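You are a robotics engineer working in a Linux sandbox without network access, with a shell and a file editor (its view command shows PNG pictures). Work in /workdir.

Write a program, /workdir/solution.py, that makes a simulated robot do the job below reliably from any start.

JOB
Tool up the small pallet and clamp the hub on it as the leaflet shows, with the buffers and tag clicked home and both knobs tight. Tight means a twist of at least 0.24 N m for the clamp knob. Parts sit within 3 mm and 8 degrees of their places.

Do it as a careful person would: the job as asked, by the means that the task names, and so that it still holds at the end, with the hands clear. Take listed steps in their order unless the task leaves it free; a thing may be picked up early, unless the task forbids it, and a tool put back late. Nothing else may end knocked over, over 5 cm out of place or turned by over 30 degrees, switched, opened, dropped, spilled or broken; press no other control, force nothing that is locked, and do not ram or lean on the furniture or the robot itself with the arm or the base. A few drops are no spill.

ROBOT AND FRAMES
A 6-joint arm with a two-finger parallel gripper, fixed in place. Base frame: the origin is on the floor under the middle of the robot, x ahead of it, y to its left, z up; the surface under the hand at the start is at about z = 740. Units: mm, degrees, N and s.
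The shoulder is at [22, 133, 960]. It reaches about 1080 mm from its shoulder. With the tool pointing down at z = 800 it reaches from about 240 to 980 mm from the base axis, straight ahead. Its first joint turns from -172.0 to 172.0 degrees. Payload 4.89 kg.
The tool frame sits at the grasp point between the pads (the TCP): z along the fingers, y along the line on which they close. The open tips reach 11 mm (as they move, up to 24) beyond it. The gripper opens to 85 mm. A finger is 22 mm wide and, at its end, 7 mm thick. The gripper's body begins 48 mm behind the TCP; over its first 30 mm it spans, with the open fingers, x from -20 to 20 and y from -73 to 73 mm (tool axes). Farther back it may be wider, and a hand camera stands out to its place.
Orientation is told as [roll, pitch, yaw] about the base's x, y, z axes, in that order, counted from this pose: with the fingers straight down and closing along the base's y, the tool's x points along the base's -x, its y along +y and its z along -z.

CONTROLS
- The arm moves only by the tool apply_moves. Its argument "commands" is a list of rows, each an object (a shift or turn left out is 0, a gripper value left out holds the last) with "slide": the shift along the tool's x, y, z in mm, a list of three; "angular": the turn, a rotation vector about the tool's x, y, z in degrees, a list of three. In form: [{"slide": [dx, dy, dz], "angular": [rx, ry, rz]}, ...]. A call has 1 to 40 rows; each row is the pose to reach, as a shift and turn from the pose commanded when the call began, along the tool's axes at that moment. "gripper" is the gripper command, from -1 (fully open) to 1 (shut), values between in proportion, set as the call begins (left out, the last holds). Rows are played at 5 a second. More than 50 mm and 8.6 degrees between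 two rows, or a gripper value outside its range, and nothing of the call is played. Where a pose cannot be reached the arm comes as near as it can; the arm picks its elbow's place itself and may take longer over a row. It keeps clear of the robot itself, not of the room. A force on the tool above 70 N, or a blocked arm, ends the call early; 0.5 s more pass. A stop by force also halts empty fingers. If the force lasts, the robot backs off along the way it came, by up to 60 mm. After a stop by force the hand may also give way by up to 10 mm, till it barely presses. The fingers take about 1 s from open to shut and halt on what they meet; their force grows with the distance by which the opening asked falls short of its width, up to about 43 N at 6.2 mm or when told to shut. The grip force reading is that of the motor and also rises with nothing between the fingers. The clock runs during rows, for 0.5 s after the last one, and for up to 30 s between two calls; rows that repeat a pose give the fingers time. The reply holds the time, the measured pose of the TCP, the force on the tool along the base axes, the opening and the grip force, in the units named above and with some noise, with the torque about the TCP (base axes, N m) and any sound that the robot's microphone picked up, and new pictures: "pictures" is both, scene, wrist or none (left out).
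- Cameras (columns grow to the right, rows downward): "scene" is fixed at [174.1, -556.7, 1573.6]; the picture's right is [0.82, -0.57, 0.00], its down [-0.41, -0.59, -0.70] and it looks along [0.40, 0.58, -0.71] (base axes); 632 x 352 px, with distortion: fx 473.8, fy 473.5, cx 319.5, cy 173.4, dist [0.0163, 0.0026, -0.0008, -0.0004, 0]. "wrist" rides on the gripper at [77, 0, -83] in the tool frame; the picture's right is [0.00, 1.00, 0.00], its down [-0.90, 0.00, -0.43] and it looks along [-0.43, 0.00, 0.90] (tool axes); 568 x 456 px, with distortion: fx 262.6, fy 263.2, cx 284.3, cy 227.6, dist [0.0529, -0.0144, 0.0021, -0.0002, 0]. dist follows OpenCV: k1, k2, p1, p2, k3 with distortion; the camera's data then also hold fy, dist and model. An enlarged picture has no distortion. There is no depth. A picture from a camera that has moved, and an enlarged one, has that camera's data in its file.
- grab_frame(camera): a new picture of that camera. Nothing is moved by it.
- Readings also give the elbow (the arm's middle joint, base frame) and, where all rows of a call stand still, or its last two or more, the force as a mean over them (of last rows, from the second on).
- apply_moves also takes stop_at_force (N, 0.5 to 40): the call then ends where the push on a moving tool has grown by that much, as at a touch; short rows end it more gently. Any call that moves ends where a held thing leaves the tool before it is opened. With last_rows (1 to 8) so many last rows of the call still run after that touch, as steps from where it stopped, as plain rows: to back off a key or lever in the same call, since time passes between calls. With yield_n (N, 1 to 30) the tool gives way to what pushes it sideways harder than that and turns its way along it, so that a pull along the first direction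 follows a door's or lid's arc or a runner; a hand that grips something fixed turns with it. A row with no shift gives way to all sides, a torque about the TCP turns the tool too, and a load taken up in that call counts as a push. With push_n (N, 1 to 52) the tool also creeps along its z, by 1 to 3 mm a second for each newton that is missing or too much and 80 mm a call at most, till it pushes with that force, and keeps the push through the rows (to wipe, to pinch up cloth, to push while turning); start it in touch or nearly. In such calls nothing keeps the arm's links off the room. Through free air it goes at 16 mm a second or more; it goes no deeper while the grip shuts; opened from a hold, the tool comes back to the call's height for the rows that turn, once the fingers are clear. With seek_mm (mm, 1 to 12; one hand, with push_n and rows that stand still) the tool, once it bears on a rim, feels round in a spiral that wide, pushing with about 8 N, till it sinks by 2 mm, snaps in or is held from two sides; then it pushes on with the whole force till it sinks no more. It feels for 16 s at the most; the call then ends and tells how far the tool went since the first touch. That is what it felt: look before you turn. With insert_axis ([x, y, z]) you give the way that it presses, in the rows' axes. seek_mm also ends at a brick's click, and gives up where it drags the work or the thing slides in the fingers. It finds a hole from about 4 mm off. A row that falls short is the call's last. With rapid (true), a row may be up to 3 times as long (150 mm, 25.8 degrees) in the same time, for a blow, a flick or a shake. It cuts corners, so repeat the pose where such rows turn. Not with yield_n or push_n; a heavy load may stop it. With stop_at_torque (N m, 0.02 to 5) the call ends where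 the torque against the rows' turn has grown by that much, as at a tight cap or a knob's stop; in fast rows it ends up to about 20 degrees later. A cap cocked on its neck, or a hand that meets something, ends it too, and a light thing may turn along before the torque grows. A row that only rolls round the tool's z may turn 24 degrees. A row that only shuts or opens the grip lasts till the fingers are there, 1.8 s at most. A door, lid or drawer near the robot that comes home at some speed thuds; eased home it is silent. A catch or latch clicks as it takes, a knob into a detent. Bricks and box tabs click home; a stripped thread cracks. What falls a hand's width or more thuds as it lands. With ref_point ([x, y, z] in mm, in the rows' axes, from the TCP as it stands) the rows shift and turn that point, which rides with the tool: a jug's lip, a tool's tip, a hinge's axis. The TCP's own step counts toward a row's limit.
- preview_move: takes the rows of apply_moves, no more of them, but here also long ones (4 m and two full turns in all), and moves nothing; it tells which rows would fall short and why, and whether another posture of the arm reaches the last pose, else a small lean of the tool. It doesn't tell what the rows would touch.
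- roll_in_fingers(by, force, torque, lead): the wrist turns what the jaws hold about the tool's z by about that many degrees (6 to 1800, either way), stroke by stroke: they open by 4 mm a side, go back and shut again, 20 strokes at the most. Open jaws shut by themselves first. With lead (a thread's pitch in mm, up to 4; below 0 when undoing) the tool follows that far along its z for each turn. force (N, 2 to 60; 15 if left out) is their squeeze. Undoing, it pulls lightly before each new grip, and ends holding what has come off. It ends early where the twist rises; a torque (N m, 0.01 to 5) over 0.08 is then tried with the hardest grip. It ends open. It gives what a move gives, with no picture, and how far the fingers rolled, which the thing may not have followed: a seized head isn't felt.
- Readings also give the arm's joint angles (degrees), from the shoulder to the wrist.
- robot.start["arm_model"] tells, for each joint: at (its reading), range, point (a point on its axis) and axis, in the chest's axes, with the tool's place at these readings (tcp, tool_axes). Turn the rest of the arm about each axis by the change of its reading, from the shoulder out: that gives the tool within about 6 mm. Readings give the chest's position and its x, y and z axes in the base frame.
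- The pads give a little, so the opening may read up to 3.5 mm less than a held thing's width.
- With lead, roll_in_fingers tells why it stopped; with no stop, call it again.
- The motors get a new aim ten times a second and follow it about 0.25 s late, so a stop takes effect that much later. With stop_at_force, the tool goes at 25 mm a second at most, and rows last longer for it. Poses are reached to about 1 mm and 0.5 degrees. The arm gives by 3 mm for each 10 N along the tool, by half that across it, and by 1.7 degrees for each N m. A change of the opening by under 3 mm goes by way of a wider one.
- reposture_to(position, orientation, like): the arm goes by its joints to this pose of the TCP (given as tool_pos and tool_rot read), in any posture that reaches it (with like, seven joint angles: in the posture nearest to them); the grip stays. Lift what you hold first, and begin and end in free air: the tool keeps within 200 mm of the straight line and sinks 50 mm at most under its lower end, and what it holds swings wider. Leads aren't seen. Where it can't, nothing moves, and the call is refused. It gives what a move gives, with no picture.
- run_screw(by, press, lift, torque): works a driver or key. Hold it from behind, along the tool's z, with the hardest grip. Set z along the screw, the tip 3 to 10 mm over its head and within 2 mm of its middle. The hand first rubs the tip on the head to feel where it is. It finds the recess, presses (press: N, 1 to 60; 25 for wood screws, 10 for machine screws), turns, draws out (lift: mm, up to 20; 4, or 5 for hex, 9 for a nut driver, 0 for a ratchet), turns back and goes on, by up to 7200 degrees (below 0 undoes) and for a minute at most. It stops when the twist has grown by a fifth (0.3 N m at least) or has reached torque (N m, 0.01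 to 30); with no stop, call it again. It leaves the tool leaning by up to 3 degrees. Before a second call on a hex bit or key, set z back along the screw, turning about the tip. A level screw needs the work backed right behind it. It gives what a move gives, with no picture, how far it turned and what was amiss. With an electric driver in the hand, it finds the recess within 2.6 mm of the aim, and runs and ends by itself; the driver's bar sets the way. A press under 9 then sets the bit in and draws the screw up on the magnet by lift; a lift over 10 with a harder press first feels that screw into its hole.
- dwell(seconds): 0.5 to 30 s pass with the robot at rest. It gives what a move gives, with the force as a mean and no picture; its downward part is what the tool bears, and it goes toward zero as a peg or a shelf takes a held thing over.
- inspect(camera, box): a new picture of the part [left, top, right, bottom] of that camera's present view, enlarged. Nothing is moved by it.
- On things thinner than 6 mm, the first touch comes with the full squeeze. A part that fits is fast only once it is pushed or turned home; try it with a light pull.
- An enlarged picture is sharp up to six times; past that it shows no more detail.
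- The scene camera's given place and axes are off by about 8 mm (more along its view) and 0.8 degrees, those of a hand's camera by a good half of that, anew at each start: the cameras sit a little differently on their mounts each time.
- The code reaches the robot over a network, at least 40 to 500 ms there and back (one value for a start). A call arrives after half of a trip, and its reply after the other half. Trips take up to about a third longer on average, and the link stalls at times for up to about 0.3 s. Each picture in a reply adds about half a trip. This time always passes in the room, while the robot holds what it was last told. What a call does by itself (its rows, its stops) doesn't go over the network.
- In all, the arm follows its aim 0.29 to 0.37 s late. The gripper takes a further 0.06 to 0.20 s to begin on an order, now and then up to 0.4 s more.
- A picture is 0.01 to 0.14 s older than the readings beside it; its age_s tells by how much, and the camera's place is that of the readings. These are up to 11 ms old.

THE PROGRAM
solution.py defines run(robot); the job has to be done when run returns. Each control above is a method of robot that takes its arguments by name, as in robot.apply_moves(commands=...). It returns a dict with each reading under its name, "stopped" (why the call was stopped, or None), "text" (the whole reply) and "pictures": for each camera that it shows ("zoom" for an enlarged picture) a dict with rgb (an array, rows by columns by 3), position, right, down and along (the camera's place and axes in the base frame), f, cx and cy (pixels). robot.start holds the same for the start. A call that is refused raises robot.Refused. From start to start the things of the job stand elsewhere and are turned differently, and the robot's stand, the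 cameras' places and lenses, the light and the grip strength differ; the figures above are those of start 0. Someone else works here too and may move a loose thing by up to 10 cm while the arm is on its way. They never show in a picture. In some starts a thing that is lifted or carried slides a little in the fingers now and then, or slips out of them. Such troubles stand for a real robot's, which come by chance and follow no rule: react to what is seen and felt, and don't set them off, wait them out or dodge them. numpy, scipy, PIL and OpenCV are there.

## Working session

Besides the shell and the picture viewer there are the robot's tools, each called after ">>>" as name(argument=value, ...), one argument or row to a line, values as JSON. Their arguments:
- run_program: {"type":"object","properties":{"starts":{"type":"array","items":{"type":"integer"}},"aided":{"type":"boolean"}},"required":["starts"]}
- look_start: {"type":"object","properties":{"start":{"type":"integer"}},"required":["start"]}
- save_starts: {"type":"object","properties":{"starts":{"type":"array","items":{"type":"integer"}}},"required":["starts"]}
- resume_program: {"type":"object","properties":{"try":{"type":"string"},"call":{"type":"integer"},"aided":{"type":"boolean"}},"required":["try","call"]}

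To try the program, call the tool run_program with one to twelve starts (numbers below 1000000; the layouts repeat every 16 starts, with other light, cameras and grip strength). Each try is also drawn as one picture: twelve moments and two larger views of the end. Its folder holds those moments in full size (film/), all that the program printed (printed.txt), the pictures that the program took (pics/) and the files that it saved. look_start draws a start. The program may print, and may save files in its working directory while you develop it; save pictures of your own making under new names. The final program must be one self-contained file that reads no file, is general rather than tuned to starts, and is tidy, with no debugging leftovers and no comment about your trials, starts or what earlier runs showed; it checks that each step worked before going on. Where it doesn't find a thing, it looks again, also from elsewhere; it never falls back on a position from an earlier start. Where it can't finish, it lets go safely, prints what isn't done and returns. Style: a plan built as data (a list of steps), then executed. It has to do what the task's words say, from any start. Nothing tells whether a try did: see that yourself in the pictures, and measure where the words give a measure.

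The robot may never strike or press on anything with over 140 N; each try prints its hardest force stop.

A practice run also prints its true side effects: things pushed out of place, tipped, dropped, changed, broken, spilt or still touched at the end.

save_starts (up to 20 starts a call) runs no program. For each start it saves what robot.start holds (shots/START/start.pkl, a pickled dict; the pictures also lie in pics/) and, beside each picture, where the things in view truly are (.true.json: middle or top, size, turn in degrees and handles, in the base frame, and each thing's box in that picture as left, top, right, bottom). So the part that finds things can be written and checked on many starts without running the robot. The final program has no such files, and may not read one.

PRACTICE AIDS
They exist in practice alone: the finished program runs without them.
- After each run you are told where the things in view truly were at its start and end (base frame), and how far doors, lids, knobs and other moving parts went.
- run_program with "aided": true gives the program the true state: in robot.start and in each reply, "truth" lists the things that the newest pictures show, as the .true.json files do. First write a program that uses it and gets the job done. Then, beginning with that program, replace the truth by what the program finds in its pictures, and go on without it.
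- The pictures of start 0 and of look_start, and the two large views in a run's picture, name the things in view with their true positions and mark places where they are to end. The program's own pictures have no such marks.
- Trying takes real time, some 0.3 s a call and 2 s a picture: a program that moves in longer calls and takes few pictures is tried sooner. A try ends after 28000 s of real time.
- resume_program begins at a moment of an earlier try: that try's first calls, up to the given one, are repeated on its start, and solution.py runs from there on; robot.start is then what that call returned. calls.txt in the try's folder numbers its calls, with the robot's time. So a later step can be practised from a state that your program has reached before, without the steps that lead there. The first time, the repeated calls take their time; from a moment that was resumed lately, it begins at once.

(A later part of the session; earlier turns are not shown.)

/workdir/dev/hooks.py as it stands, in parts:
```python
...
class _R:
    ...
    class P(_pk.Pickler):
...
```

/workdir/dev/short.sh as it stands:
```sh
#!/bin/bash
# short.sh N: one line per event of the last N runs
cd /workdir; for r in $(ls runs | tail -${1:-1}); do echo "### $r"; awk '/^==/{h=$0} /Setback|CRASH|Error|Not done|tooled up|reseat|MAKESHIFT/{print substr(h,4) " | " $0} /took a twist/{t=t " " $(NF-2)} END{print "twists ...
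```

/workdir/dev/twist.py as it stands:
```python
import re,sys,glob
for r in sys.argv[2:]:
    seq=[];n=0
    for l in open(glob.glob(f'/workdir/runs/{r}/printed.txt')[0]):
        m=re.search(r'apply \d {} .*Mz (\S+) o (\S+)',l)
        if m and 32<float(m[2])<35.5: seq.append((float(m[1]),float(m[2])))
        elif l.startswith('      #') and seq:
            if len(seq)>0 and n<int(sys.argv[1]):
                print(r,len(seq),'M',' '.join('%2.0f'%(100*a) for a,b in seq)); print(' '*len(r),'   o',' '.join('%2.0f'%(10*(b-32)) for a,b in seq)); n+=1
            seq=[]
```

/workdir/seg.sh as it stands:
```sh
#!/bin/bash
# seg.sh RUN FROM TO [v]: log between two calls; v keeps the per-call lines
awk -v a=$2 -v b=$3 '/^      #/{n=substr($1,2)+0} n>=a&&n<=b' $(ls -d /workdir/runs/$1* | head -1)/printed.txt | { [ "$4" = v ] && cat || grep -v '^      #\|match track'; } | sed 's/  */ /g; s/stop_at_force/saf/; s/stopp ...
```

>>> run_program(
  starts=[1603,1620,1637,1654,1671,1689,1706],
)

```text
start 1603: the program ran to its end; ended at 1413 s after 513 calls; force stops 0; side effects: none; picture: runs/024_start1603/film.png
truly, at the start (base frame, mm): small pallet middle [578.0, 498.0, 773.0], turned -45.0 degrees; rest pad middle [543.0, 717.0, 752.0], turned -59.0 degrees; rest pad middle [370.0, 572.0, 752.0], turned 113.0 degrees; rest pad middle [232.0, 648.0, 752.0], turned -62.0 degrees; centre pin middle [289.0, 857.0, 763.0], turned 150.0 degrees; index pin middle [306.0, 409.0, 758.0], turned -2.0 degrees; heel post middle [756.0, 414.0, 762.0], turned 107.0 degrees; strap clamp middle [427.0, 425.0, 746.0], turned 172.0 degrees; heel post middle [730.0, 174.0, 762.0], turned 138.0 degrees; strap clamp middle [985.0, 310.0, 746.0], turned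 -39.0 degrees; flanged hub middle [405.0, 851.0, 756.0], turned -44.0 degrees; corner buffer middle [686.0, 558.0, 753.0], turned -92.0 degrees; corner buffer middle [866.0, 152.0, 753.0], turned -50.0 degrees; corner buffer middle [537.0, 186.0, 753.0], turned 48.0 degrees; corner buffer middle [909.0, 413.0, 753.0], turned 51.0 degrees; data tag middle [583.0, 316.0, 750.0], turned 4.0 degrees
truly, at the end (base frame, mm): small pallet middle [575.0, 497.0, 773.0], turned -45.0 degrees; centre pin middle [575.0, 497.0, 769.0], turned 115.0 degrees; index pin middle [550.0, 472.0, 764.0], turned -6.0 degrees; heel post middle [507.0, 564.0, 768.0], turned -149.0 degrees; strap clamp middle [525.0, 546.0, 789.0], turned 135.0 degrees; heel post middle [643.0, 429.0, 768.0], turned 103.0 degrees; strap clamp middle [625.0, 447.0, 789.0], turned -44.0 degrees; flanged hub middle [574.0, 497.0, 787.0], turned -45.0 degrees; corner buffer middle [452.0, 523.0, 760.0], turned 43.0 degrees; corner buffer middle [547.0, 620.0, 760.0], turned 14.0 degrees; corner buffer middle [698.0, 471.0, 760.0], turned 53.0 degrees; corner buffer middle [603.0, 374.0, 760.0], turned -64.0 degrees; data tag middle [489.0, 489.0, 759.0], turned 23.0 degrees; clamp knob middle [530.0, 542.0, 808.0], turned 66.0 degrees; clamp knob middle [621.0, 452.0, 808.0], turned -55.0 degrees; buffer board middle [771.0, 290.0, 749.0], turned -45.0 degrees
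                                                                                                                                                                                                                                                                                                                                                                                                                                                                                                                                                                                                                                                                                                                                                                                                                                                                                                                                                                                                                                                                                                                                                                                                                                                                                                                                                                                                                                                                                                                                                                                                                                                                                                                                                                                                                                                                                                                                                                                                                                                                                                                                                                                                                                                                                                                                                                                                                                                                                                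                                                                calls 513 pics 161 cpu 89 real 1458

start 1620: the program ran to its end; ended at 1286 s after 519 calls; force stops 0; side effects: none; picture: runs/024_start1620/film.png
truly, at the start (base frame, mm): small pallet middle [559.0, 252.0, 773.0], turned -80.0 degrees; rest pad middle [547.0, 636.0, 752.0], turned 120.0 degrees; rest pad middle [638.0, 438.0, 752.0], turned -11.0 degrees; rest pad middle [535.0, 580.0, 752.0], turned -170.0 degrees; centre pin middle [686.0, 669.0, 763.0], turned -42.0 degrees; index pin middle [707.0, 279.0, 758.0], turned -110.0 degrees; heel post middle [708.0, 224.0, 762.0], turned 36.0 degrees; strap clamp middle [534.0, 470.0, 746.0], turned -15.0 degrees; heel post middle [811.0, -77.0, 762.0], turned 12.0 degrees; strap clamp middle [524.0, -105.0, 746.0], turned 12.0 degrees; flanged hub middle [764.0, 585.0, 756.0], turned -89.0 degrees; corner buffer middle [809.0, -27.0, 753.0], turned -6.0 degrees; corner buffer middle [774.0, 74.0, 753.0], turned -35.0 degrees; corner buffer middle [710.0, 143.0, 753.0], turned 101.0 degrees; corner buffer middle [462.0, 68.0, 753.0], turned -98.0 degrees; data tag middle [608.0, -192.0, 750.0], turned -151.0 degrees
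truly, at the end (base frame, mm): small pallet middle [558.0, 251.0, 773.0], turned -80.0 degrees; rest pad middle [545.0, 218.0, 758.0], turned -104.0 degrees; centre pin middle [558.0, 251.0, 769.0], turned -72.0 degrees; index pin middle [523.0, 245.0, 764.0], turned -111.0 degrees; strap clamp middle [547.0, 321.0, 789.0], turned 100.0 degrees; heel post middle [574.0, 157.0, 768.0], turned -38.0 degrees; strap clamp middle [571.0, 182.0, 789.0], turned -80.0 degrees; flanged hub middle [559.0, 251.0, 787.0], turned -80.0 degrees; corner buffer middle [509.0, 135.0, 760.0], turned -96.0 degrees; corner buffer middle [643.0, 159.0, 760.0], turned -65.0 degrees; corner buffer middle [607.0, 367.0, 760.0], turned 171.0 degrees; corner buffer middle [473.0, 344.0, 760.0], turned 17.0 degrees; data tag middle [483.0, 295.0, 759.0], turned -101.0 degrees; clamp knob middle [547.0, 314.0, 808.0], turned 175.0 degrees; clamp knob middle [569.0, 188.0, 808.0], turned 8.0 degrees; buffer board middle [650.0, -40.0, 749.0], turned -90.0 degrees
                                                                                                                                                                                                                                                                                                                                                                                                                                                                                                                                                                                                                                                                                                                                                                                                                                                                                                                                                                                                                                                                                                                                                                                                                                                                                                                                                                                                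                                                                                                                                                                                                                                                                                                                                                                                                                                                                                                                                                                                                                                                                                                                                                                                                                                                                                                                                                                                                                                                                                                                                                               calls 519 pics 170 cpu 103 real 1396

start 1637: the program ran to its end; ended at 1381 s after 520 calls; force stops 0; side effects: none; picture: runs/024_start1637/film.png
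truly, at the start (base frame, mm): small pallet middle [710.0, 300.0, 773.0], turned -90.0 degrees; rest pad middle [479.0, 332.0, 752.0], turned 178.0 degrees; rest pad middle [554.0, 280.0, 752.0], turned -71.0 degrees; rest pad middle [651.0, 476.0, 752.0], turned -130.0 degrees; centre pin middle [803.0, 487.0, 763.0], turned 77.0 degrees; index pin middle [489.0, 297.0, 758.0], turned -21.0 degrees; heel post middle [506.0, 80.0, 762.0], turned -146.0 degrees; strap clamp middle [448.0, 532.0, 746.0], turned -72.0 degrees; heel post middle [930.0, 63.0, 762.0], turned -61.0 degrees; strap clamp middle [500.0, 167.0, 746.0], turned -41.0 degrees; flanged hub middle [835.0, 706.0, 756.0], turned -83.0 degrees; corner buffer middle [720.0, -161.0, 753.0], turned -152.0 degrees; corner buffer middle [559.0, 347.0, 753.0], turned 4.0 degrees; corner buffer middle [516.0, -31.0, 753.0], turned -177.0 degrees; corner buffer middle [833.0, 244.0, 753.0], turned -60.0 degrees; data tag middle [765.0, 131.0, 750.0], turned -142.0 degrees
truly, at the end (base frame, mm): small pallet middle [710.0, 300.0, 773.0], turned -90.0 degrees; rest pad middle [692.0, 270.0, 758.0], turned 130.0 degrees; centre pin middle [710.0, 301.0, 769.0], turned 67.0 degrees; index pin middle [675.0, 300.0, 764.0], turned -81.0 degrees; heel post middle [710.0, 396.0, 768.0], turned -55.0 degrees; strap clamp middle [711.0, 372.0, 789.0], turned 90.0 degrees; heel post middle [710.0, 205.0, 768.0], turned -61.0 degrees; strap clamp middle [711.0, 229.0, 789.0], turned -90.0 degrees; flanged hub middle [710.0, 301.0, 787.0], turned 0.0 degrees; corner buffer middle [778.0, 406.0, 760.0], turned -112.0 degrees; corner buffer middle [642.0, 406.0, 760.0], turned 94.0 degrees; corner buffer middle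 [642.0, 194.0, 760.0], turned 94.0 degrees; corner buffer middle [778.0, 194.0, 760.0], turned -90.0 degrees; data tag middle [644.0, 356.0, 759.0], turned -122.0 degrees; clamp knob middle [710.0, 364.0, 808.0], turned -109.0 degrees; clamp knob middle [710.0, 236.0, 808.0], turned 6.0 degrees
                                                                                                                                                                                                                                                                                                                                                                                                                                                                                                                                                                                                                                                                                                                                                                                                                                                                                                                                                                                                                                                                                                                                                                                                                                                                                                                                                                                                                                                                                                                                                                                                                                                                                                                                                                                                                                                                                                                                                                                                                                                                                                                                                                                       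                                                                                                                                                                                                                                                                                                                                                                         calls 520 pics 165 cpu 91 real 1448

start 1654: the program ran to its end; ended at 1249 s after 551 calls; force stops 0; side effects: none; picture: runs/024_start1654/film.png
truly, at the start (base frame, mm): small pallet middle [656.0, 210.0, 773.0], turned -3.0 degrees; rest pad middle [502.0, 339.0, 752.0], turned -139.0 degrees; rest pad middle [832.0, 310.0, 752.0], turned 0.0 degrees; rest pad middle [746.0, 384.0, 752.0], turned 175.0 degrees; centre pin middle [919.0, 448.0, 763.0], turned -27.0 degrees; index pin middle [601.0, 381.0, 758.0], turned -166.0 degrees; heel post middle [520.0, -59.0, 762.0], turned 13.0 degrees; strap clamp middle [833.0, 627.0, 746.0], turned -152.0 degrees; heel post middle [745.0, -206.0, 762.0], turned -95.0 degrees; strap clamp middle [487.0, 49.0, 746.0], turned 44.0 degrees; flanged hub middle [825.0, 495.0, 756.0], turned -99.0 degrees; corner buffer middle [829.0, -17.0, 753.0], turned 32.0 degrees; corner buffer middle [645.0, -200.0, 753.0], turned 88.0 degrees; corner buffer middle [826.0, 158.0, 753.0], turned -156.0 degrees; corner buffer middle [563.0, -39.0, 753.0], turned -119.0 degrees; data tag middle [604.0, 36.0, 750.0], turned -142.0 degrees
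truly, at the end (base frame, mm): small pallet middle [655.0, 211.0, 773.0], turned -4.0 degrees; rest pad middle [657.0, 247.0, 758.0], turned 151.0 degrees; centre pin middle [655.0, 211.0, 769.0], turned -133.0 degrees; index pin middle [652.0, 176.0, 764.0], turned 170.0 degrees; heel post middle [750.0, 205.0, 768.0], turned 40.0 degrees; strap clamp middle [583.0, 216.0, 789.0], turned 177.0 degrees; heel post middle [559.0, 217.0, 768.0], turned 102.0 degrees; strap clamp middle [725.0, 207.0, 789.0], turned -4.0 degrees; flanged hub middle [655.0, 212.0, 787.0], turned -94.0 degrees; corner buffer middle [553.0, 286.0, 760.0], turned -162.0 degrees; corner buffer middle [765.0, 272.0, 760.0], turned 154.0 degrees; corner buffer middle [756.0, 136.0, 760.0], turned -159.0 degrees; corner buffer middle [544.0, 150.0, 760.0], turned 127.0 degrees; data tag middle [594.0, 149.0, 759.0], turned 134.0 degrees; clamp knob middle [591.0, 215.0, 808.0], turned 63.0 degrees; clamp knob middle [718.0, 207.0, 808.0], turned 147.0 degrees
                                                                                                                                                                                                                                                                                                                                                                                                                                                                                                                                                                                                                                                                                                                                                                                                                                                                                                                                                                                                                                                                                                                                                                                                                                                                                                                                                                                                    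                                                                                                                                                                                                                                                                                                                                                                                                                                                                                                                                                                                                                                                                                                                                                                                                                                                                                                                                                                                                                                                                                                                                                            calls 551 pics 177 cpu 97 real 1282

start 1671: the program ran to its end; ended at 1750 s after 671 calls; force stops 0; side effects: none; picture: runs/024_start1671/film.png
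truly, at the start (base frame, mm): small pallet middle [640.0, 303.0, 773.0], turned -12.0 degrees; rest pad middle [825.0, 451.0, 752.0], turned -147.0 degrees; rest pad middle [821.0, 509.0, 752.0], turned 6.0 degrees; rest pad middle [780.0, 737.0, 752.0], turned 114.0 degrees; centre pin middle [517.0, 454.0, 763.0], turned -4.0 degrees; index pin middle [617.0, 632.0, 758.0], turned -86.0 degrees; heel post middle [537.0, -106.0, 762.0], turned -41.0 degrees; strap clamp middle [592.0, 484.0, 746.0], turned -15.0 degrees; heel post middle [722.0, 158.0, 762.0], turned 30.0 degrees; strap clamp middle [593.0, 105.0, 746.0], turned 152.0 degrees; flanged hub middle [830.0, 610.0, 756.0], turned -90.0 degrees; corner buffer middle [791.0, 146.0, 753.0], turned -98.0 degrees; corner buffer middle [868.0, -33.0, 753.0], turned 134.0 degrees; corner buffer middle [826.0, 205.0, 753.0], turned -78.0 degrees; corner buffer middle [578.0, -84.0, 753.0], turned -177.0 degrees; data tag middle [792.0, -142.0, 750.0], turned 118.0 degrees
truly, at the end (base frame, mm): small pallet middle [644.0, 305.0, 773.0], turned -13.0 degrees; rest pad middle [653.0, 340.0, 758.0], turned 2.0 degrees; rest pad middle [610.0, 294.0, 758.0], turned -165.0 degrees; centre pin middle [644.0, 305.0, 769.0], turned 13.0 degrees; index pin middle [636.0, 271.0, 764.0], turned -110.0 degrees; heel post middle [737.0, 283.0, 768.0], turned -14.0 degrees; strap clamp middle [576.0, 322.0, 789.0], turned 166.0 degrees; heel post middle [551.0, 328.0, 768.0], turned -173.0 degrees; strap clamp middle [713.0, 289.0, 789.0], turned -12.0 degrees; flanged hub middle [644.0, 304.0, 787.0], turned 77.0 degrees; corner buffer middle [556.0, 396.0, 760.0], turned -12.0 degrees; corner buffer middle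 [525.0, 263.0, 760.0], turned -48.0 degrees; corner buffer middle [763.0, 347.0, 760.0], turned -51.0 degrees; corner buffer middle [732.0, 215.0, 760.0], turned 169.0 degrees; data tag middle [574.0, 254.0, 759.0], turned 15.0 degrees; clamp knob middle [582.0, 320.0, 808.0], turned -61.0 degrees
                                                                                                                                                                                                                                                                                                                                                                                                                                                                                                                                                                                                                                                                                                                                                                                                                                                                                                                                                                                                                                                                                                                                                                                                                                                                                                                                                                                                                                                                                                                                                                                                                                                                                                                                                                                                                                                                                                                                                                                                                                                                                                                                                                                    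                                                                                                                                                                                                                                                                                                                                                                           calls 671 pics 204 cpu 148 real 2075

start 1689: the program ran to its end; ended at 1579 s after 544 calls; force stops 0; side effects: none; picture: runs/024_start1689/film.png
truly, at the start (base frame, mm): small pallet middle [670.0, 355.0, 773.0], turned -2.0 degrees; rest pad middle [616.0, 712.0, 752.0], turned 51.0 degrees; rest pad middle [617.0, 519.0, 752.0], turned 22.0 degrees; rest pad middle [839.0, 496.0, 752.0], turned -159.0 degrees; centre pin middle [817.0, 715.0, 763.0], turned -64.0 degrees; index pin middle [758.0, 482.0, 758.0], turned 161.0 degrees; heel post middle [802.0, 151.0, 762.0], turned -56.0 degrees; strap clamp middle [808.0, 638.0, 746.0], turned 168.0 degrees; heel post middle [700.0, 214.0, 762.0], turned 9.0 degrees; strap clamp middle [623.0, 205.0, 746.0], turned -13.0 degrees; flanged hub middle [646.0, 807.0, 756.0], turned -106.0 degrees; corner buffer middle [507.0, 123.0, 753.0], turned -57.0 degrees; corner buffer middle [787.0, -30.0, 753.0], turned -105.0 degrees; corner buffer middle [488.0, 258.0, 753.0], turned 175.0 degrees; corner buffer middle [657.0, -47.0, 753.0], turned 96.0 degrees; data tag middle [742.0, 218.0, 750.0], turned -142.0 degrees
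truly, at the end (base frame, mm): small pallet middle [668.0, 353.0, 773.0], turned -1.0 degrees; rest pad middle [669.0, 388.0, 758.0], turned 39.0 degrees; centre pin middle [667.0, 352.0, 769.0], turned 112.0 degrees; index pin middle [667.0, 318.0, 764.0], turned 139.0 degrees; heel post middle [764.0, 350.0, 768.0], turned -47.0 degrees; strap clamp middle [738.0, 351.0, 789.0], turned -2.0 degrees; heel post middle [572.0, 354.0, 768.0], turned 168.0 degrees; strap clamp middle [596.0, 354.0, 789.0], turned 179.0 degrees; flanged hub middle [668.0, 352.0, 787.0], turned -1.0 degrees; corner buffer middle [772.0, 282.0, 760.0], turned -68.0 degrees; corner buffer middle [563.0, 423.0, 760.0], turned 94.0 degrees; corner buffer middle [775.0, 418.0, 760.0], turned -176.0 degrees; corner buffer middle [560.0, 287.0, 760.0], turned -5.0 degrees; data tag middle [610.0, 288.0, 759.0], turned 97.0 degrees; clamp knob middle [732.0, 351.0, 808.0], turned -122.0 degrees; clamp knob middle [604.0, 354.0, 808.0], turned 106.0 degrees
                                                                                                                                                                                                                                                                                                                                                                                                                                                                                                                                                                                                                                                                                                                                                                                                                                                                                                                                                                                                                                                                                                                                                                                                                                                                                                                                                                                                        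                                                                                                                                                                                                                                                                                                                                                                                                                                                                                                                                                                                                                                                                                                                                                                                                                                                                                                                                                                                                                                                                                                                                                        calls 544 pics 169 cpu 94 real 1453

start 1706: the program ran to its end; ended at 1304 s after 509 calls; force stops 0; side effects: none; picture: runs/024_start1706/film.png
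truly, at the start (base frame, mm): small pallet middle [660.0, 200.0, 773.0], turned -90.0 degrees; rest pad middle [780.0, 354.0, 752.0], turned -83.0 degrees; rest pad middle [498.0, 659.0, 752.0], turned 106.0 degrees; rest pad middle [573.0, 449.0, 752.0], turned 144.0 degrees; centre pin middle [594.0, 364.0, 763.0], turned -15.0 degrees; index pin middle [573.0, 562.0, 758.0], turned 110.0 degrees; heel post middle [658.0, -211.0, 762.0], turned -60.0 degrees; strap clamp middle [486.0, 301.0, 746.0], turned -104.0 degrees; heel post middle [742.0, -210.0, 762.0], turned -156.0 degrees; strap clamp middle [637.0, 26.0, 746.0], turned -9.0 degrees; flanged hub middle [786.0, 506.0, 756.0], turned -86.0 degrees; corner buffer middle [788.0, -186.0, 753.0], turned -93.0 degrees; corner buffer middle [758.0, 20.0, 753.0], turned 108.0 degrees; corner buffer middle [562.0, -78.0, 753.0], turned -147.0 degrees; corner buffer middle [521.0, 107.0, 753.0], turned -117.0 degrees; data tag middle [468.0, 30.0, 750.0], turned -133.0 degrees
truly, at the end (base frame, mm): small pallet middle [662.0, 203.0, 773.0], turned -91.0 degrees; rest pad middle [643.0, 172.0, 758.0], turned 72.0 degrees; centre pin middle [663.0, 203.0, 769.0], turned -26.0 degrees; index pin middle [627.0, 203.0, 764.0], turned 99.0 degrees; heel post middle [665.0, 299.0, 768.0], turned 48.0 degrees; strap clamp middle [661.0, 132.0, 789.0], turned -92.0 degrees; heel post middle [660.0, 107.0, 768.0], turned 153.0 degrees; strap clamp middle [665.0, 274.0, 789.0], turned 89.0 degrees; flanged hub middle [662.0, 203.0, 787.0], turned -91.0 degrees; corner buffer middle [592.0, 98.0, 760.0], turned 175.0 degrees; corner buffer middle [728.0, 95.0, 760.0], turned 38.0 degrees; corner buffer middle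 [597.0, 310.0, 760.0], turned -37.0 degrees; corner buffer middle [733.0, 307.0, 760.0], turned -99.0 degrees; data tag middle [598.0, 260.0, 759.0], turned 25.0 degrees; clamp knob middle [661.0, 139.0, 808.0], turned 124.0 degrees; clamp knob middle [664.0, 266.0, 808.0], turned 8.0 degrees
                                                                                                                                                                                                                                                                                                                                                                                                                                                                                                                                                                                                                                                                                                                                                                                                                                                                                                                                                                                                                                                                                                                                                                                                                                                                                                                                                                                                                                                                                                                                                                                                                                                                                                                                                                                                                                                                                                                                                                                                                                                                                                                                                                                         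                                                                                                                                                                                                                                                                                                                                                                       calls 509 pics 157 cpu 85 real 1427
```

```bash
cd /workdir && dev/short.sh 7
```

```text
### 024_start1603
OK
twists 0.41 0.40
### 024_start1620
rest pad (0, 36) call 207 | the held thing left the tool
OK
twists 0.52 0.42
### 024_start1637
OK
twists 0.43 0.42
### 024_start1654
rest pad (0, 36) call 231 | the rest pad was not where it had been seen.
OK
twists 0.44 0.42
### 024_start1671
corner buffer (-106, 68) call 125 | no corner buffer was in sight.
clamp knob (-64, 0) call 506 | the clamp knob did not go into its place.
clamp knob (-64, 0) call 533 | the clamp knob did not go into its place.
clamp knob (-64, 0) call 557 | the clamp knob did not go into its place.
OK
twists 0.29 0.44
### 024_start1689
OK
twists 0.47 0.43
### 024_start1706
OK
twists 0.54 0.42
```

```bash
cd /workdir && grep calib runs/024_start1671/printed.txt; W=150 ./seg.sh 024_start1671 510 600 | grep -v "grasp\|pallet\|locate" ; python3 dev/twist.py 99 024_start1671 | tail -6; grep stock runs/024_start1671/printed.txt | head -2 | tr ';' '\n' | grep buffer
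```

```text
  calib [-6.09  3.52 -2.41 -0.16  0.57  0.08 -0.15] [641.2 304.  740.6] lean0.1 yaw-12.0 0.106
 match pick likeness 1.12 [565.1 561.4 740. ] lean0.0 yaw17.5
 inhand 0 [-0.36 1.17 36.91] ax[ 0.1 -0.1] yaw-149.9 exp [-0.21 0.03 36.89] ax[-0.1 -0.1] yaw-150.0
 inhand 0 [-0.38 1.17 36.91] ax[-0.1 -0.2] yaw-149.8 exp [-0.36 1.17 36.91] ax[ 0.1 -0.1] yaw-149.9
 lower left 8.7 xy [ 0.74 -0.52] []
 lower left 8.8 xy [ 0. -0.2] []
 lower left 8.8 xy [-0.1 0. ] []
 lower left 8.9 xy [ 0.1 -0.3] []
 lower left 8.7 xy [ 0.6 -0.7] []
Setback: the clamp knob did not go into its place.
== clamp knob (-64, 0) call 533 t1141.5 cpu139
 inhand 0 [-0.41 1.17 36.89] ax[-0. -0.1] yaw-149.8 exp [-0.36 1.17 36.91] ax[ 0.1 -0.1] yaw-149.9
 lower left 8.41 xy [-0.14 -0.26] []
 lower left 8.41 xy [0.1 0. ] []
 lower left 8.81 xy [-0.1 -0.1] []
 lower left 8.81 xy [ 0. -0.4] []
 lower left 8.71 xy [0. 0.] []
Setback: the clamp knob did not go into its place.
== clamp knob (-64, 0) call 550 t1188.0 cpu139
 set_down [-0.36 1.17 36.91] ax[ 0.1 -0.1] yaw-149.9
 inhand 0 [-0.6 1.2 37.12] ax[-0.3 -0.1] yaw-149.9 exp [-0.36 1.17 36.91] ax[ 0.1 -0.1] yaw-149.9
== clamp knob (-64, 0) call 557 t1205.0 cpu140
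 match pick likeness 1.15 [557.9 143.3 740. ] lean0.0 yaw-3.9
 inhand 0 [-0.78 1.14 37.37] ax[ 0.5 -0.1] yaw-179.9 exp [-0.49 0.03 37.37] ax[ 0.3 -0.1] yaw-180.0
 inhand 0 [-0.82 1.16 37.4 ] ax[ 0.3 -0.1] yaw-179.9 exp [-0.78 1.14 37.37] ax[ 0.5 -0.1] yaw-179.9
 lower left 8.83 xy [0.18 0.28] []
 lower left 8.83 xy [-0.1 -0.1] []
 lower left 8.93 xy [-0.1 0. ] []
 lower left 8.93 xy [-0.1 -0.2] []
 lower left 8.53 xy [-0.1 -0.1] []
Setback: the clamp knob did not go into its place.
== clamp knob (-64, 0) call 585 t1274.0 cpu142
 inhand 0 [-0.77 1.17 37.24] ax[-0.2 -0.1] yaw-179.9 exp [-0.78 1.14 37.37] ax[ 0.5 -0.1] yaw-179.9
 lower left 8.61 xy [ 0.6 -1.19] []
 lower left 8.61 xy [-0.1 -0.2] []
 lower left 8.61 xy [ 0.1 -0.1] []
 lower left 5.91 xy [0. 0.] []
024_start1671 1 M  0
                 o  6
024_start1671 4 M 25 30 28 30
                 o 12 12 12 17
024_start1671 9 M 31 32 24 32 32 21 45 42 46
                 o  6  6  6  6 12 12 12 12 12
 corner buffer 1.00 [869. -32. 755.]
 corner buffer 1.00 [579. -83. 754.]
 corner buffer 1.00 [827. 206. 754.]
 corner buffer 0.98 [792. 147. 755.]
```

```bash
cd /workdir && W=150 ./seg.sh 024_start1671 519 547 v | grep -v "match track\|pic"
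```

```text
 #519 t1099.0 apply 7 {} [582.2, 321.1, 872.7] [0.0, 0.3, 167.1] F [0.3, -0.1, 0.1] Mz 0.0 o 32.7 
 pallet [643.5 305.6 740.5] lean0.0 yaw-13.3
 inhand 0 [-0.38 1.17 36.91] ax[-0.1 -0.2] yaw-149.8 exp [-0.36 1.17 36.91] ax[ 0.1 -0.1] yaw-149.9
 #522 t1102.4 apply 7 {'saf': 6} [581.5, 321.8, 846.5] [-0.1, 0.3, 167.1] F [-1.1, 0.1, 0.6] Mz -0.02 o 32.7 
 #523 t1104.8 apply 15 {'saf': 5} [582.4, 320.9, 842.1] [-0.1, 0.3, 167.1] F [-0.3, -0.2, 0.7] Mz -0.02 o 32.7 STOP 8
 lower left 8.7 xy [ 0.74 -0.52] []
 #524 t1110.5 apply 24 {'saf': 12} [582.4, 322.0, 842.2] [-0.1, 0.2, 167.2] F [-0.3, 0.5, 3.0] Mz 0.02 o 32.7 
 #525 t1112.0 apply 11 {'saf': 5} [582.4, 321.8, 842.2] [-0.1, 0.2, 166.7] F [0.2, 0.2, 0.0] Mz 0.02 o 32.7 STOP 4
 lower left 8.8 xy [ 0. -0.2] []
 #526 t1117.7 apply 24 {'saf': 12} [582.1, 321.4, 842.2] [0.0, 0.2, 166.9] F [0.9, 0.9, 2.6] Mz 0.01 o 32.7 
 #527 t1119.1 apply 11 {'saf': 5} [582.0, 321.4, 842.2] [0.0, 0.1, 166.9] F [0.7, 0.6, 1.3] Mz 0.01 o 32.7 STOP 3
 lower left 8.8 xy [-0.1 0. ] []
 #528 t1124.8 apply 24 {'saf': 12} [582.7, 322.5, 842.3] [-0.1, 0.4, 166.9] F [-0.4, 2.4, 4.4] Mz 0.0 o 32.7 
 #529 t1126.2 apply 11 {'saf': 5} [582.8, 322.2, 842.3] [-0.2, 0.3, 166.9] F [0.1, -0.1, 0.8] Mz 0.03 o 32.7 STOP 3
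 lower left 8.9 xy [ 0.1 -0.3] []
 #530 t1131.9 apply 24 {'saf': 12} [582.2, 322.2, 842.2] [-0.1, 0.0, 167.0] F [-0.1, 2.8, 4.9] Mz 0.0 o 32.7 
 #531 t1133.4 apply 11 {'saf': 5} [582.8, 321.5, 842.1] [0.1, 0.0, 167.0] F [-0.2, 0.4, 1.5] Mz 0.03 o 32.7 STOP 4
 lower left 8.7 xy [ 0.6 -0.7] []
 #532 t1139.1 apply 24 {'saf': 12} [583.5, 322.5, 842.1] [-0.2, 0.2, 167.0] F [1.2, 2.7, 4.7] Mz 0.0 o 32.7 
 #533 t1141.5 apply 8 {'saf': 15} [582.7, 321.9, 873.3] [0.0, 0.1, 167.0] F [-0.2, 0.4, -0.7] Mz 0.0 o 32.7 
Setback: the clamp knob did not go into its place.
== clamp knob (-64, 0) call 533 t1141.5 cpu139
 #534 t1143.9 apply 7 {} [512.1, 336.4, 929.1] [0.0, 0.1, 166.5] F [1.2, 0.5, -0.3] Mz -0.01 o 32.7 
 pallet [643.4 305.6 740.7] lean0.0 yaw-13.3
 #536 t1146.7 apply 7 {} [580.6, 319.7, 871.1] [-0.2, -0.4, 166.5] F [-0.1, 0.0, -0.1] Mz 0.01 o 32.7 
 pallet [643.6 305.9 740.5] lean0.0 yaw-13.3
 inhand 0 [-0.41 1.17 36.89] ax[-0. -0.1] yaw-149.8 exp [-0.36 1.17 36.91] ax[ 0.1 -0.1] yaw-149.9
 #539 t1149.9 apply 6 {'saf': 6} [581.7, 321.4, 847.0] [-0.2, -0.4, 166.5] F [-0.9, -0.7, 0.1] Mz 0.04 o 32.7 
 #540 t1152.2 apply 15 {'saf': 5} [582.0, 321.3, 841.8] [-0.2, -0.3, 166.5] F [0.4, 0.2, -0.1] Mz 0.02 o 32.7 STOP 8
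 lower left 8.41 xy [-0.14 -0.26] []
 #541 t1157.9 apply 24 {'saf': 12} [582.2, 321.7, 841.8] [-0.3, -0.1, 167.0] F [1.0, 1.5, 4.6] Mz 0.04 o 32.7 
 #542 t1159.4 apply 10 {'saf': 5} [582.3, 321.7, 841.8] [-0.1, -0.2, 167.0] F [0.5, -0.2, -0.3] Mz 0.01 o 32.7 STOP 4
 lower left 8.41 xy [0.1 0. ] []
 #543 t1165.1 apply 24 {'saf': 12} [582.4, 322.7, 842.2] [-0.4, 0.2, 167.0] F [1.8, 1.6, 3.9] Mz 0.0 o 32.7 
 #544 t1166.7 apply 10 {'saf': 5} [582.3, 322.6, 842.2] [-0.2, 0.1, 167.0] F [0.4, -0.4, 0.9] Mz -0.01 o 32.7 STOP 4
 lower left 8.81 xy [-0.1 -0.1] []
 #545 t1172.3 apply 24 {'saf': 12} [582.0, 322.3, 842.1] [-0.3, 0.1, 167.0] F [0.3, 2.6, 5.7] Mz -0.03 o 32.7 
 #546 t1173.9 apply 10 {'saf': 5} [582.0, 321.9, 842.2] [-0.4, 0.0, 167.0] F [0.2, 0.4, 0.3] Mz -0.01 o 32.7 STOP 4
 lower left 8.81 xy [ 0. -0.4] []
 #547 t1179.5 apply 24 {'saf': 12} [582.2, 321.4, 842.1] [-0.2, 0.1, 166.8] F [-0.6, 2.0, 5.2] Mz -0.01 o 32.7 
```

```bash
cd /workdir && W=130 ./seg.sh 024_start1671 570 630 v | grep -v "match track\|pic\|gripper\|grasp\|locate"
```

```text
 pallet [644.1 305.6 740.4] lean0.0 yaw-13.3
 #571 t1232.1 apply 7 {} [581.6, 321.5, 872.2] [-0.1, 0.8, 167.1] F [0.0, 0.2, 0.3] Mz -0.01 o 33.0 
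 pallet [644.1 305.5 740.5] lean0.0 yaw-13.3
 inhand 0 [-0.82 1.16 37.4 ] ax[ 0.3 -0.1] yaw-179.9 exp [-0.78 1.14 37.37] ax[ 0.5 -0.1] yaw-179.9
 #574 t1235.2 apply 6 {'saf': 6} [582.4, 321.5, 847.6] [-0.1, 0.7, 166.6] F [0.1, -0.7, -1.6] Mz -0.01 o 33.0 
 #575 t1237.8 apply 15 {'saf': 5} [582.6, 321.5, 842.7] [-0.1, 0.7, 166.6] F [-0.7, 0.7, -0.4] Mz -0.04 o 33.0 STOP 9
 lower left 8.83 xy [0.18 0.28] []
 #576 t1243.4 apply 24 {'saf': 12} [582.5, 321.6, 842.7] [-0.2, 0.7, 166.8] F [-0.1, 0.1, 5.6] Mz -0.01 o 33.0 
 #577 t1245.0 apply 11 {'saf': 5} [582.4, 321.5, 842.7] [-0.2, 0.7, 166.8] F [-0.1, 0.3, 1.2] Mz -0.01 o 33.0 STOP 4
 lower left 8.83 xy [-0.1 -0.1] []
 #578 t1250.7 apply 24 {'saf': 12} [583.1, 321.4, 842.8] [-0.6, 0.5, 166.9] F [1.7, 1.8, 5.2] Mz 0.02 o 33.0 
 #579 t1252.3 apply 11 {'saf': 5} [583.0, 321.4, 842.8] [-0.5, 0.5, 166.9] F [0.9, 0.5, 1.0] Mz -0.03 o 33.0 STOP 4
 lower left 8.93 xy [-0.1 0. ] []
 #580 t1258.0 apply 24 {'saf': 12} [583.2, 321.8, 842.8] [-0.4, 0.6, 167.0] F [2.3, 1.8, 4.9] Mz 0.0 o 33.0 
 #581 t1259.5 apply 11 {'saf': 5} [583.1, 321.6, 842.8] [-0.3, 0.5, 167.0] F [-0.4, 0.5, 0.6] Mz 0.0 o 33.0 STOP 4
 lower left 8.93 xy [-0.1 -0.2] []
 #582 t1265.1 apply 24 {'saf': 12} [583.5, 322.3, 842.4] [-0.2, 0.6, 167.1] F [1.1, 1.7, 6.3] Mz -0.01 o 33.0 
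 #583 t1266.9 apply 10 {'saf': 5} [583.4, 322.2, 842.4] [0.1, 0.5, 167.1] F [0.3, 0.1, -0.3] Mz -0.03 o 33.0 STOP 5
 lower left 8.53 xy [-0.1 -0.1] []
 #584 t1271.6 apply 24 {'saf': 12} [581.3, 319.9, 839.7] [0.2, 0.0, 168.4] F [-1.1, 0.2, 1.8] Mz 0.06 o 33.0 STOP 20
 #585 t1274.0 apply 8 {'saf': 15} [581.7, 320.3, 873.8] [0.2, 0.1, 168.3] F [-0.3, -0.5, -0.7] Mz -0.04 o 33.0 
Setback: the clamp knob did not go into its place.
== clamp knob (-64, 0) call 585 t1274.0 cpu142
 #586 t1276.4 apply 7 {} [511.8, 335.9, 929.7] [-0.1, 0.7, 166.7] F [0.1, 0.5, -0.6] Mz -0.02 o 33.0 
 pallet [644.9 305.8 740.5] lean0.0 yaw-13.2
 #588 t1279.4 apply 8 {} [583.3, 322.7, 872.6] [-0.1, 0.7, 166.7] F [1.0, -0.3, -0.2] Mz -0.01 o 33.0 
 pallet [644.8 305.6 740.6] lean0.0 yaw-13.3
 inhand 0 [-0.77 1.17 37.24] ax[-0.2 -0.1] yaw-179.9 exp [-0.78 1.14 37.37] ax[ 0.5 -0.1] yaw-179.9
 #591 t1282.5 apply 6 {'saf': 6} [583.9, 320.3, 848.2] [-0.1, 0.7, 166.8] F [0.3, 0.9, -1.2] Mz 0.0 o 33.0 
 #592 t1284.6 apply 15 {'saf': 5} [583.7, 320.1, 842.6] [-0.1, 0.7, 166.7] F [0.0, -0.1, 0.4] Mz -0.01 o 33.0 STOP 7
 lower left 8.61 xy [ 0.6 -1.19] []
 #593 t1290.3 apply 24 {'saf': 12} [583.5, 320.5, 842.6] [-0.2, 0.5, 166.7] F [0.1, 1.3, 4.8] Mz 0.01 o 33.0 
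 #594 t1292.0 apply 10 {'saf': 5} [583.4, 320.3, 842.6] [0.0, 0.4, 166.7] F [0.3, -0.2, 0.7] Mz -0.02 o 33.0 STOP 4
 lower left 8.61 xy [-0.1 -0.2] []
 #595 t1297.6 apply 24 {'saf': 12} [583.2, 321.4, 842.6] [-0.1, 0.5, 166.6] F [-0.2, 2.7, 4.7] Mz 0.0 o 33.0 
 #596 t1299.0 apply 10 {'saf': 5} [583.3, 321.3, 842.6] [0.1, 0.5, 166.6] F [0.4, -0.3, -0.2] Mz -0.02 o 33.0 STOP 3
 lower left 8.61 xy [ 0.1 -0.1] []
 #597 t1303.7 apply 24 {'saf': 12} [581.6, 320.0, 839.9] [0.2, 0.0, 167.8] F [0.0, -0.7, -0.6] Mz 0.0 o 33.0 STOP 19
 #598 t1305.2 apply 8 {'saf': 5} [581.6, 320.0, 839.9] [0.1, 0.0, 167.6] F [0.4, -0.3, -0.4] Mz -0.04 o 33.0 STOP 4
 lower left 5.91 xy [0. 0.] []
 #599 t1375.7 roll_ 0 {'by': 1800, 'force': 25, 'lead': 1.25, 'torque': 0.29} [581.8, 319.3, 837.6] [-0.7, -0.6, -133.2] F [0.0, 0
 #600 t1441.6 roll_ 0 {'by': 1800, 'force': 25, 'lead': 1.25, 'torque': 0.29} [582.3, 320.1, 835.0] [-0.4, -0.4, -133.2] F [0.0, 0
 #601 t1467.7 roll_ 0 {'by': 1800, 'force': 25, 'lead': 1.25, 'torque': 0.29} [582.1, 319.8, 834.8] [-0.1, 0.8, -14.7] F [0.0, 0.5
 #603 t1471.5 apply 8 {} [583.1, 319.3, 879.6] [-0.1, 0.8, -14.7] F [-0.2, 0.5, 0.7] Mz -0.04 o 41.5 
 #604 t1473.3 apply 5 {} [564.3, 325.6, 914.7] [-0.1, 0.8, -14.7] F [-0.2, -0.2, 0.1] Mz -0.05 o 41.5 
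 pallet [645.2 306. 740.7] lean0.0 yaw-13.1
 match examine likeness 1.02 [582.5 320.6 796.3] lean0.0 yaw14.3
 examine [0. 0. 0.] 0.7
== clamp knob (64, 0) call 606 t1475.0 cpu143
 #608 t1480.7 apply 14 {} [605.9, -6.7, 863.8] [-0.1, 0.3, -21.3] F [-0.8, 0.4, -0.1] Mz 0.0 o 85.3 
 #611 t1485.2 apply 7 {} [548.0, 15.9, 828.1] [0.2, -0.3, -21.8] F [-0.6, 0.0, -0.3] Mz 0.01 o 45.2 
 #613 t1489.9 apply 12 {'saf': 8} [549.0, 15.8, 777.0] [0.2, -0.3, -21.8] F [0.3, 0.1, 0.7] Mz -0.01 o 45.2 
 inhand 0 [-0.72 1.05 36.93] ax[-0.2 0.2] yaw150.1 exp [-0.32 -0.06 36.84] ax[-0.3 0.2] yaw150.0
 #616 t1494.3 apply 5 {'saf': 15} [549.1, 14.8, 792.9] [0.2, -0.3, -21.8] F [0.2, 0.9, -1.2] Mz 0.0 o 32.6 
 #617 t1498.2 apply 15 {} [773.0, 275.6, 932.4] [0.3, -0.4, -13.2] F [0.4, -0.4, 0.3] Mz -0.04 o 32.6 
 pallet [644.9 305.9 740.9] lean0.0 yaw-13.1
 #619 t1501.0 apply 7 {} [706.4, 289.7, 873.7] [0.3, -0.4, -13.2] F [-0.1, 0.3, 0.0] Mz 0.0 o 32.6 
 pallet [644.8 305.8 740.6] lean0.0 yaw-13.1
 inhand 0 [-0.96 1.08 37.23] ax[-0.2 0.2] yaw150.0 exp [-0.72 1.05 36.93] ax[-0.2 0.2] yaw150.1
 #622 t1504.4 apply 7 {'saf': 6} [706.1, 291.1, 847.0] [0.3, -0.4, -13.2] F [-0.6, 0.8, -0.7] Mz -0.01 o 32.6 
 #623 t1506.9 apply 15 {'saf': 5} [706.1, 290.2, 839.6] [0.3, -0.4, -13.2] F [0.2, -0.3, 0.3] Mz 0.0 o 32.6 STOP 8
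 lower left 6.13 xy [ 0.16 -0.15] []
 #624 t1574.9 roll_ 0 {'by': 1800, 'force': 25, 'lead': 1.25, 'torque': 0.29} [705.9, 290.6, 836.9] [0.8, -0.4, -133.3] F [-0.2, 0
 #625 t1642.3 roll_ 0 {'by': 1800, 'force': 25, 'lead': 1.25, 'torque': 0.29} [706.3, 290.7, 834.9] [0.1, -0.1, -133.3] F [0.2, 0.
 #626 t1679.6 roll_ 0 {'by': 1800, 'force': 25, 'lead': 1.25, 'torque': 0.29} [705.8, 290.5, 834.4] [0.0, 0.1, 10.5] F [1.4, 0.0, 
 #628 t1683.3 apply 8 {} [704.7, 291.1, 879.7] [0.0, 0.1, 10.5] F [0.5, -0.5, 0.6] Mz -0.01 o 41.1 
 #629 t1685.2 apply 5 {} [687.7, 286.8, 914.9] [0.0, 0.1, 10.5] F [0.1, 0.6, 0.3] Mz 0.0 o 41.1 
```

```bash
cd /workdir && cat > dev/knobs.py <<'EOF'
import re,glob,sys,numpy as np
# per knob: first aim, where it went in, in tool axes
for f in sorted(sum((glob.glob(f'/workdir/runs/{a}*/printed.txt') for a in sys.argv[1:]),[])):
    T=open(f).read(); out=[]
    for seg in T.split('\n== ')[1:]:
        if not seg.startswith('clamp knob') or 'lower left' not in seg: continue
        L=seg.split('\n'); P=[];ih=None
        for i,l in enumerate(L):
            if 'inhand' in l and ih is None: ih=[float(x) for x in re.search(r'\[(.*?)\]',l)[1].split()]
            if 'lower left' in l:
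                m=re.findall(r'\[(.*?)\]',L[i-1]); p=eval(m[0]); r=eval(m[1]); d=[float(x) for x in re.search(r'xy \[(.*?)\]',l)[1].split()]
                P.append((np.array(p[:2]),r[2],float(l.split()[2]),np.array(d)))
        aim=P[0][0]-P[0][3]; a=np.radians(P[0][1]); X=-np.array([np.cos(a),np.sin(a)]); Y=np.array([-np.sin(a),np.cos(a)])
        e=P[-1][0]-aim
        out.append(f"n{len(P)} l{P[-1][2]:.1f} yaw{P[0][1]:4.0f} ihy{ih[1]:5.1f} e({e@X:4.1f},{e@Y:4.1f})")
    print(f.split('/')[-2].replace('start','').ljust(9),' | '.join(out))
EOF
python3 dev/knobs.py 019 021 022 023 024
```

```text
019_13    n3 l5.5 yaw  83 ihy  0.9 e(-1.0, 1.6) | n2 l6.7 yaw -97 ihy  0.9 e(-1.0, 0.4)
019_14    n1 l6.8 yaw  56 ihy  0.6 e( 0.3, 0.3) | n1 l7.0 yaw-124 ihy  0.6 e(-0.6,-0.1)
019_15    n1 l6.2 yaw  88 ihy  0.3 e( 0.2,-0.0) | n1 l5.5 yaw -92 ihy  0.2 e(-0.3, 0.5)
019_4     n1 l5.8 yaw 100 ihy  0.1 e(-0.6,-0.0) | n1 l6.4 yaw -80 ihy -0.1 e( 0.0,-0.5)
019_6     n2 l6.5 yaw 177 ihy -0.5 e(-1.1,-0.6) | n1 l6.2 yaw  -3 ihy -0.6 e(-0.2,-0.4)
021_16    n1 l7.1 yaw  90 ihy -0.4 e(-0.5,-0.4) | n1 l6.2 yaw -89 ihy -0.3 e(-0.1,-0.5)
021_17    n1 l6.4 yaw  93 ihy  0.7 e( 0.9, 0.8) | n1 l6.2 yaw -87 ihy  0.7 e(-0.3, 0.3)
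021_18    n1 l5.6 yaw  -9 ihy  0.1 e(-0.4, 0.3) | n3 l6.2 yaw 171 ihy  0.2 e(-0.9, 0.2)
021_24    
021_26    n2 l7.1 yaw  90 ihy  0.7 e( 1.1, 0.8) | n1 l5.9 yaw -90 ihy  0.7 e(-0.8, 0.2)
022_19    n3 l6.0 yaw 135 ihy  0.3 e( 1.2,-0.1) | n1 l6.2 yaw -45 ihy  0.3 e(-0.2, 0.1)
022_21    n1 l5.3 yaw  90 ihy -0.7 e(-1.3, 0.5) | n1 l5.2 yaw -90 ihy -0.7 e(-0.2,-1.3)
022_23    n4 l6.3 yaw 167 ihy  1.5 e( 0.7, 1.3) | n1 l6.0 yaw -13 ihy  1.4 e( 0.1,-0.3)
022_25    n4 l6.8 yaw 178 ihy -0.4 e(-1.0, 0.1) | n1 l5.8 yaw  -1 ihy -0.4 e(-0.5,-0.0)
022_40    n5 l8.6 yaw -90 ihy  0.9 e( 0.8, 2.2) | n1 l6.1 yaw -89 ihy  0.9 e(-2.1,-0.4) | n5 l6.3 yaw  90 ihy  1.1 e( 0.4, 0.2)
023_27    n1 l6.5 yaw  90 ihy  0.8 e(-0.2, 1.4) | n1 l6.8 yaw -90 ihy  0.8 e(-0.4,-0.1)
023_28    n1 l6.0 yaw  90 ihy  0.8 e(-0.0, 0.8) | n2 l5.3 yaw -90 ihy  0.8 e(-0.9, 0.1)
023_29    n2 l6.4 yaw  84 ihy -0.5 e(-0.7, 0.1) | n2 l6.3 yaw -96 ihy -0.7 e( 0.9, 0.3)
023_30    n1 l6.6 yaw  56 ihy -0.2 e(-0.0,-0.4) | n1 l6.4 yaw-124 ihy -0.1 e( 0.2, 0.1)
023_31    n1 l5.1 yaw  88 ihy -0.3 e( 0.4, 0.2) | n1 l5.8 yaw -92 ihy -0.1 e( 0.3,-0.1)
024_1603  n1 l6.2 yaw 135 ihy -0.3 e(-0.3,-0.7) | n1 l6.0 yaw -44 ihy -0.4 e(-0.5, 0.6)
024_1620  n2 l6.9 yaw 100 ihy  0.5 e( 0.3, 1.2) | n1 l5.8 yaw -80 ihy  0.5 e(-0.5,-1.4)
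024_1637  n1 l6.0 yaw  90 ihy  0.3 e(-0.4, 0.8) | n3 l5.7 yaw -90 ihy  0.4 e(-1.7,-0.2)
024_1654  n1 l6.2 yaw 176 ihy  0.5 e( 0.2, 0.5) | n1 l6.6 yaw  -4 ihy  0.6 e( 0.4, 0.1)
024_1671  n5 l8.7 yaw 167 ihy  1.2 e( 1.1,-0.3) | n5 l8.7 yaw 166 ihy  1.2 e( 0.1, 0.1) | n5 l8.5 yaw 167 ihy  1.1 e( 0.7,-1.2) | n4 l5.9 yaw 167 ihy  1.2 e(-1.2, 1.6) | n1 l6.1 yaw -13 ihy  1.1 e(-0.2,-0.1)
024_1689  n2 l6.7 yaw 179 ihy -0.6 e(-0.3,-1.0) | n1 l6.5 yaw  -1 ihy -0.6 e(-0.8, 0.3)
024_1706  n3 l6.0 yaw  89 ihy  1.4 e( 0.0, 1.3) | n1 l6.4 yaw -91 ihy  1.4 e(-1.1, 0.1)
```

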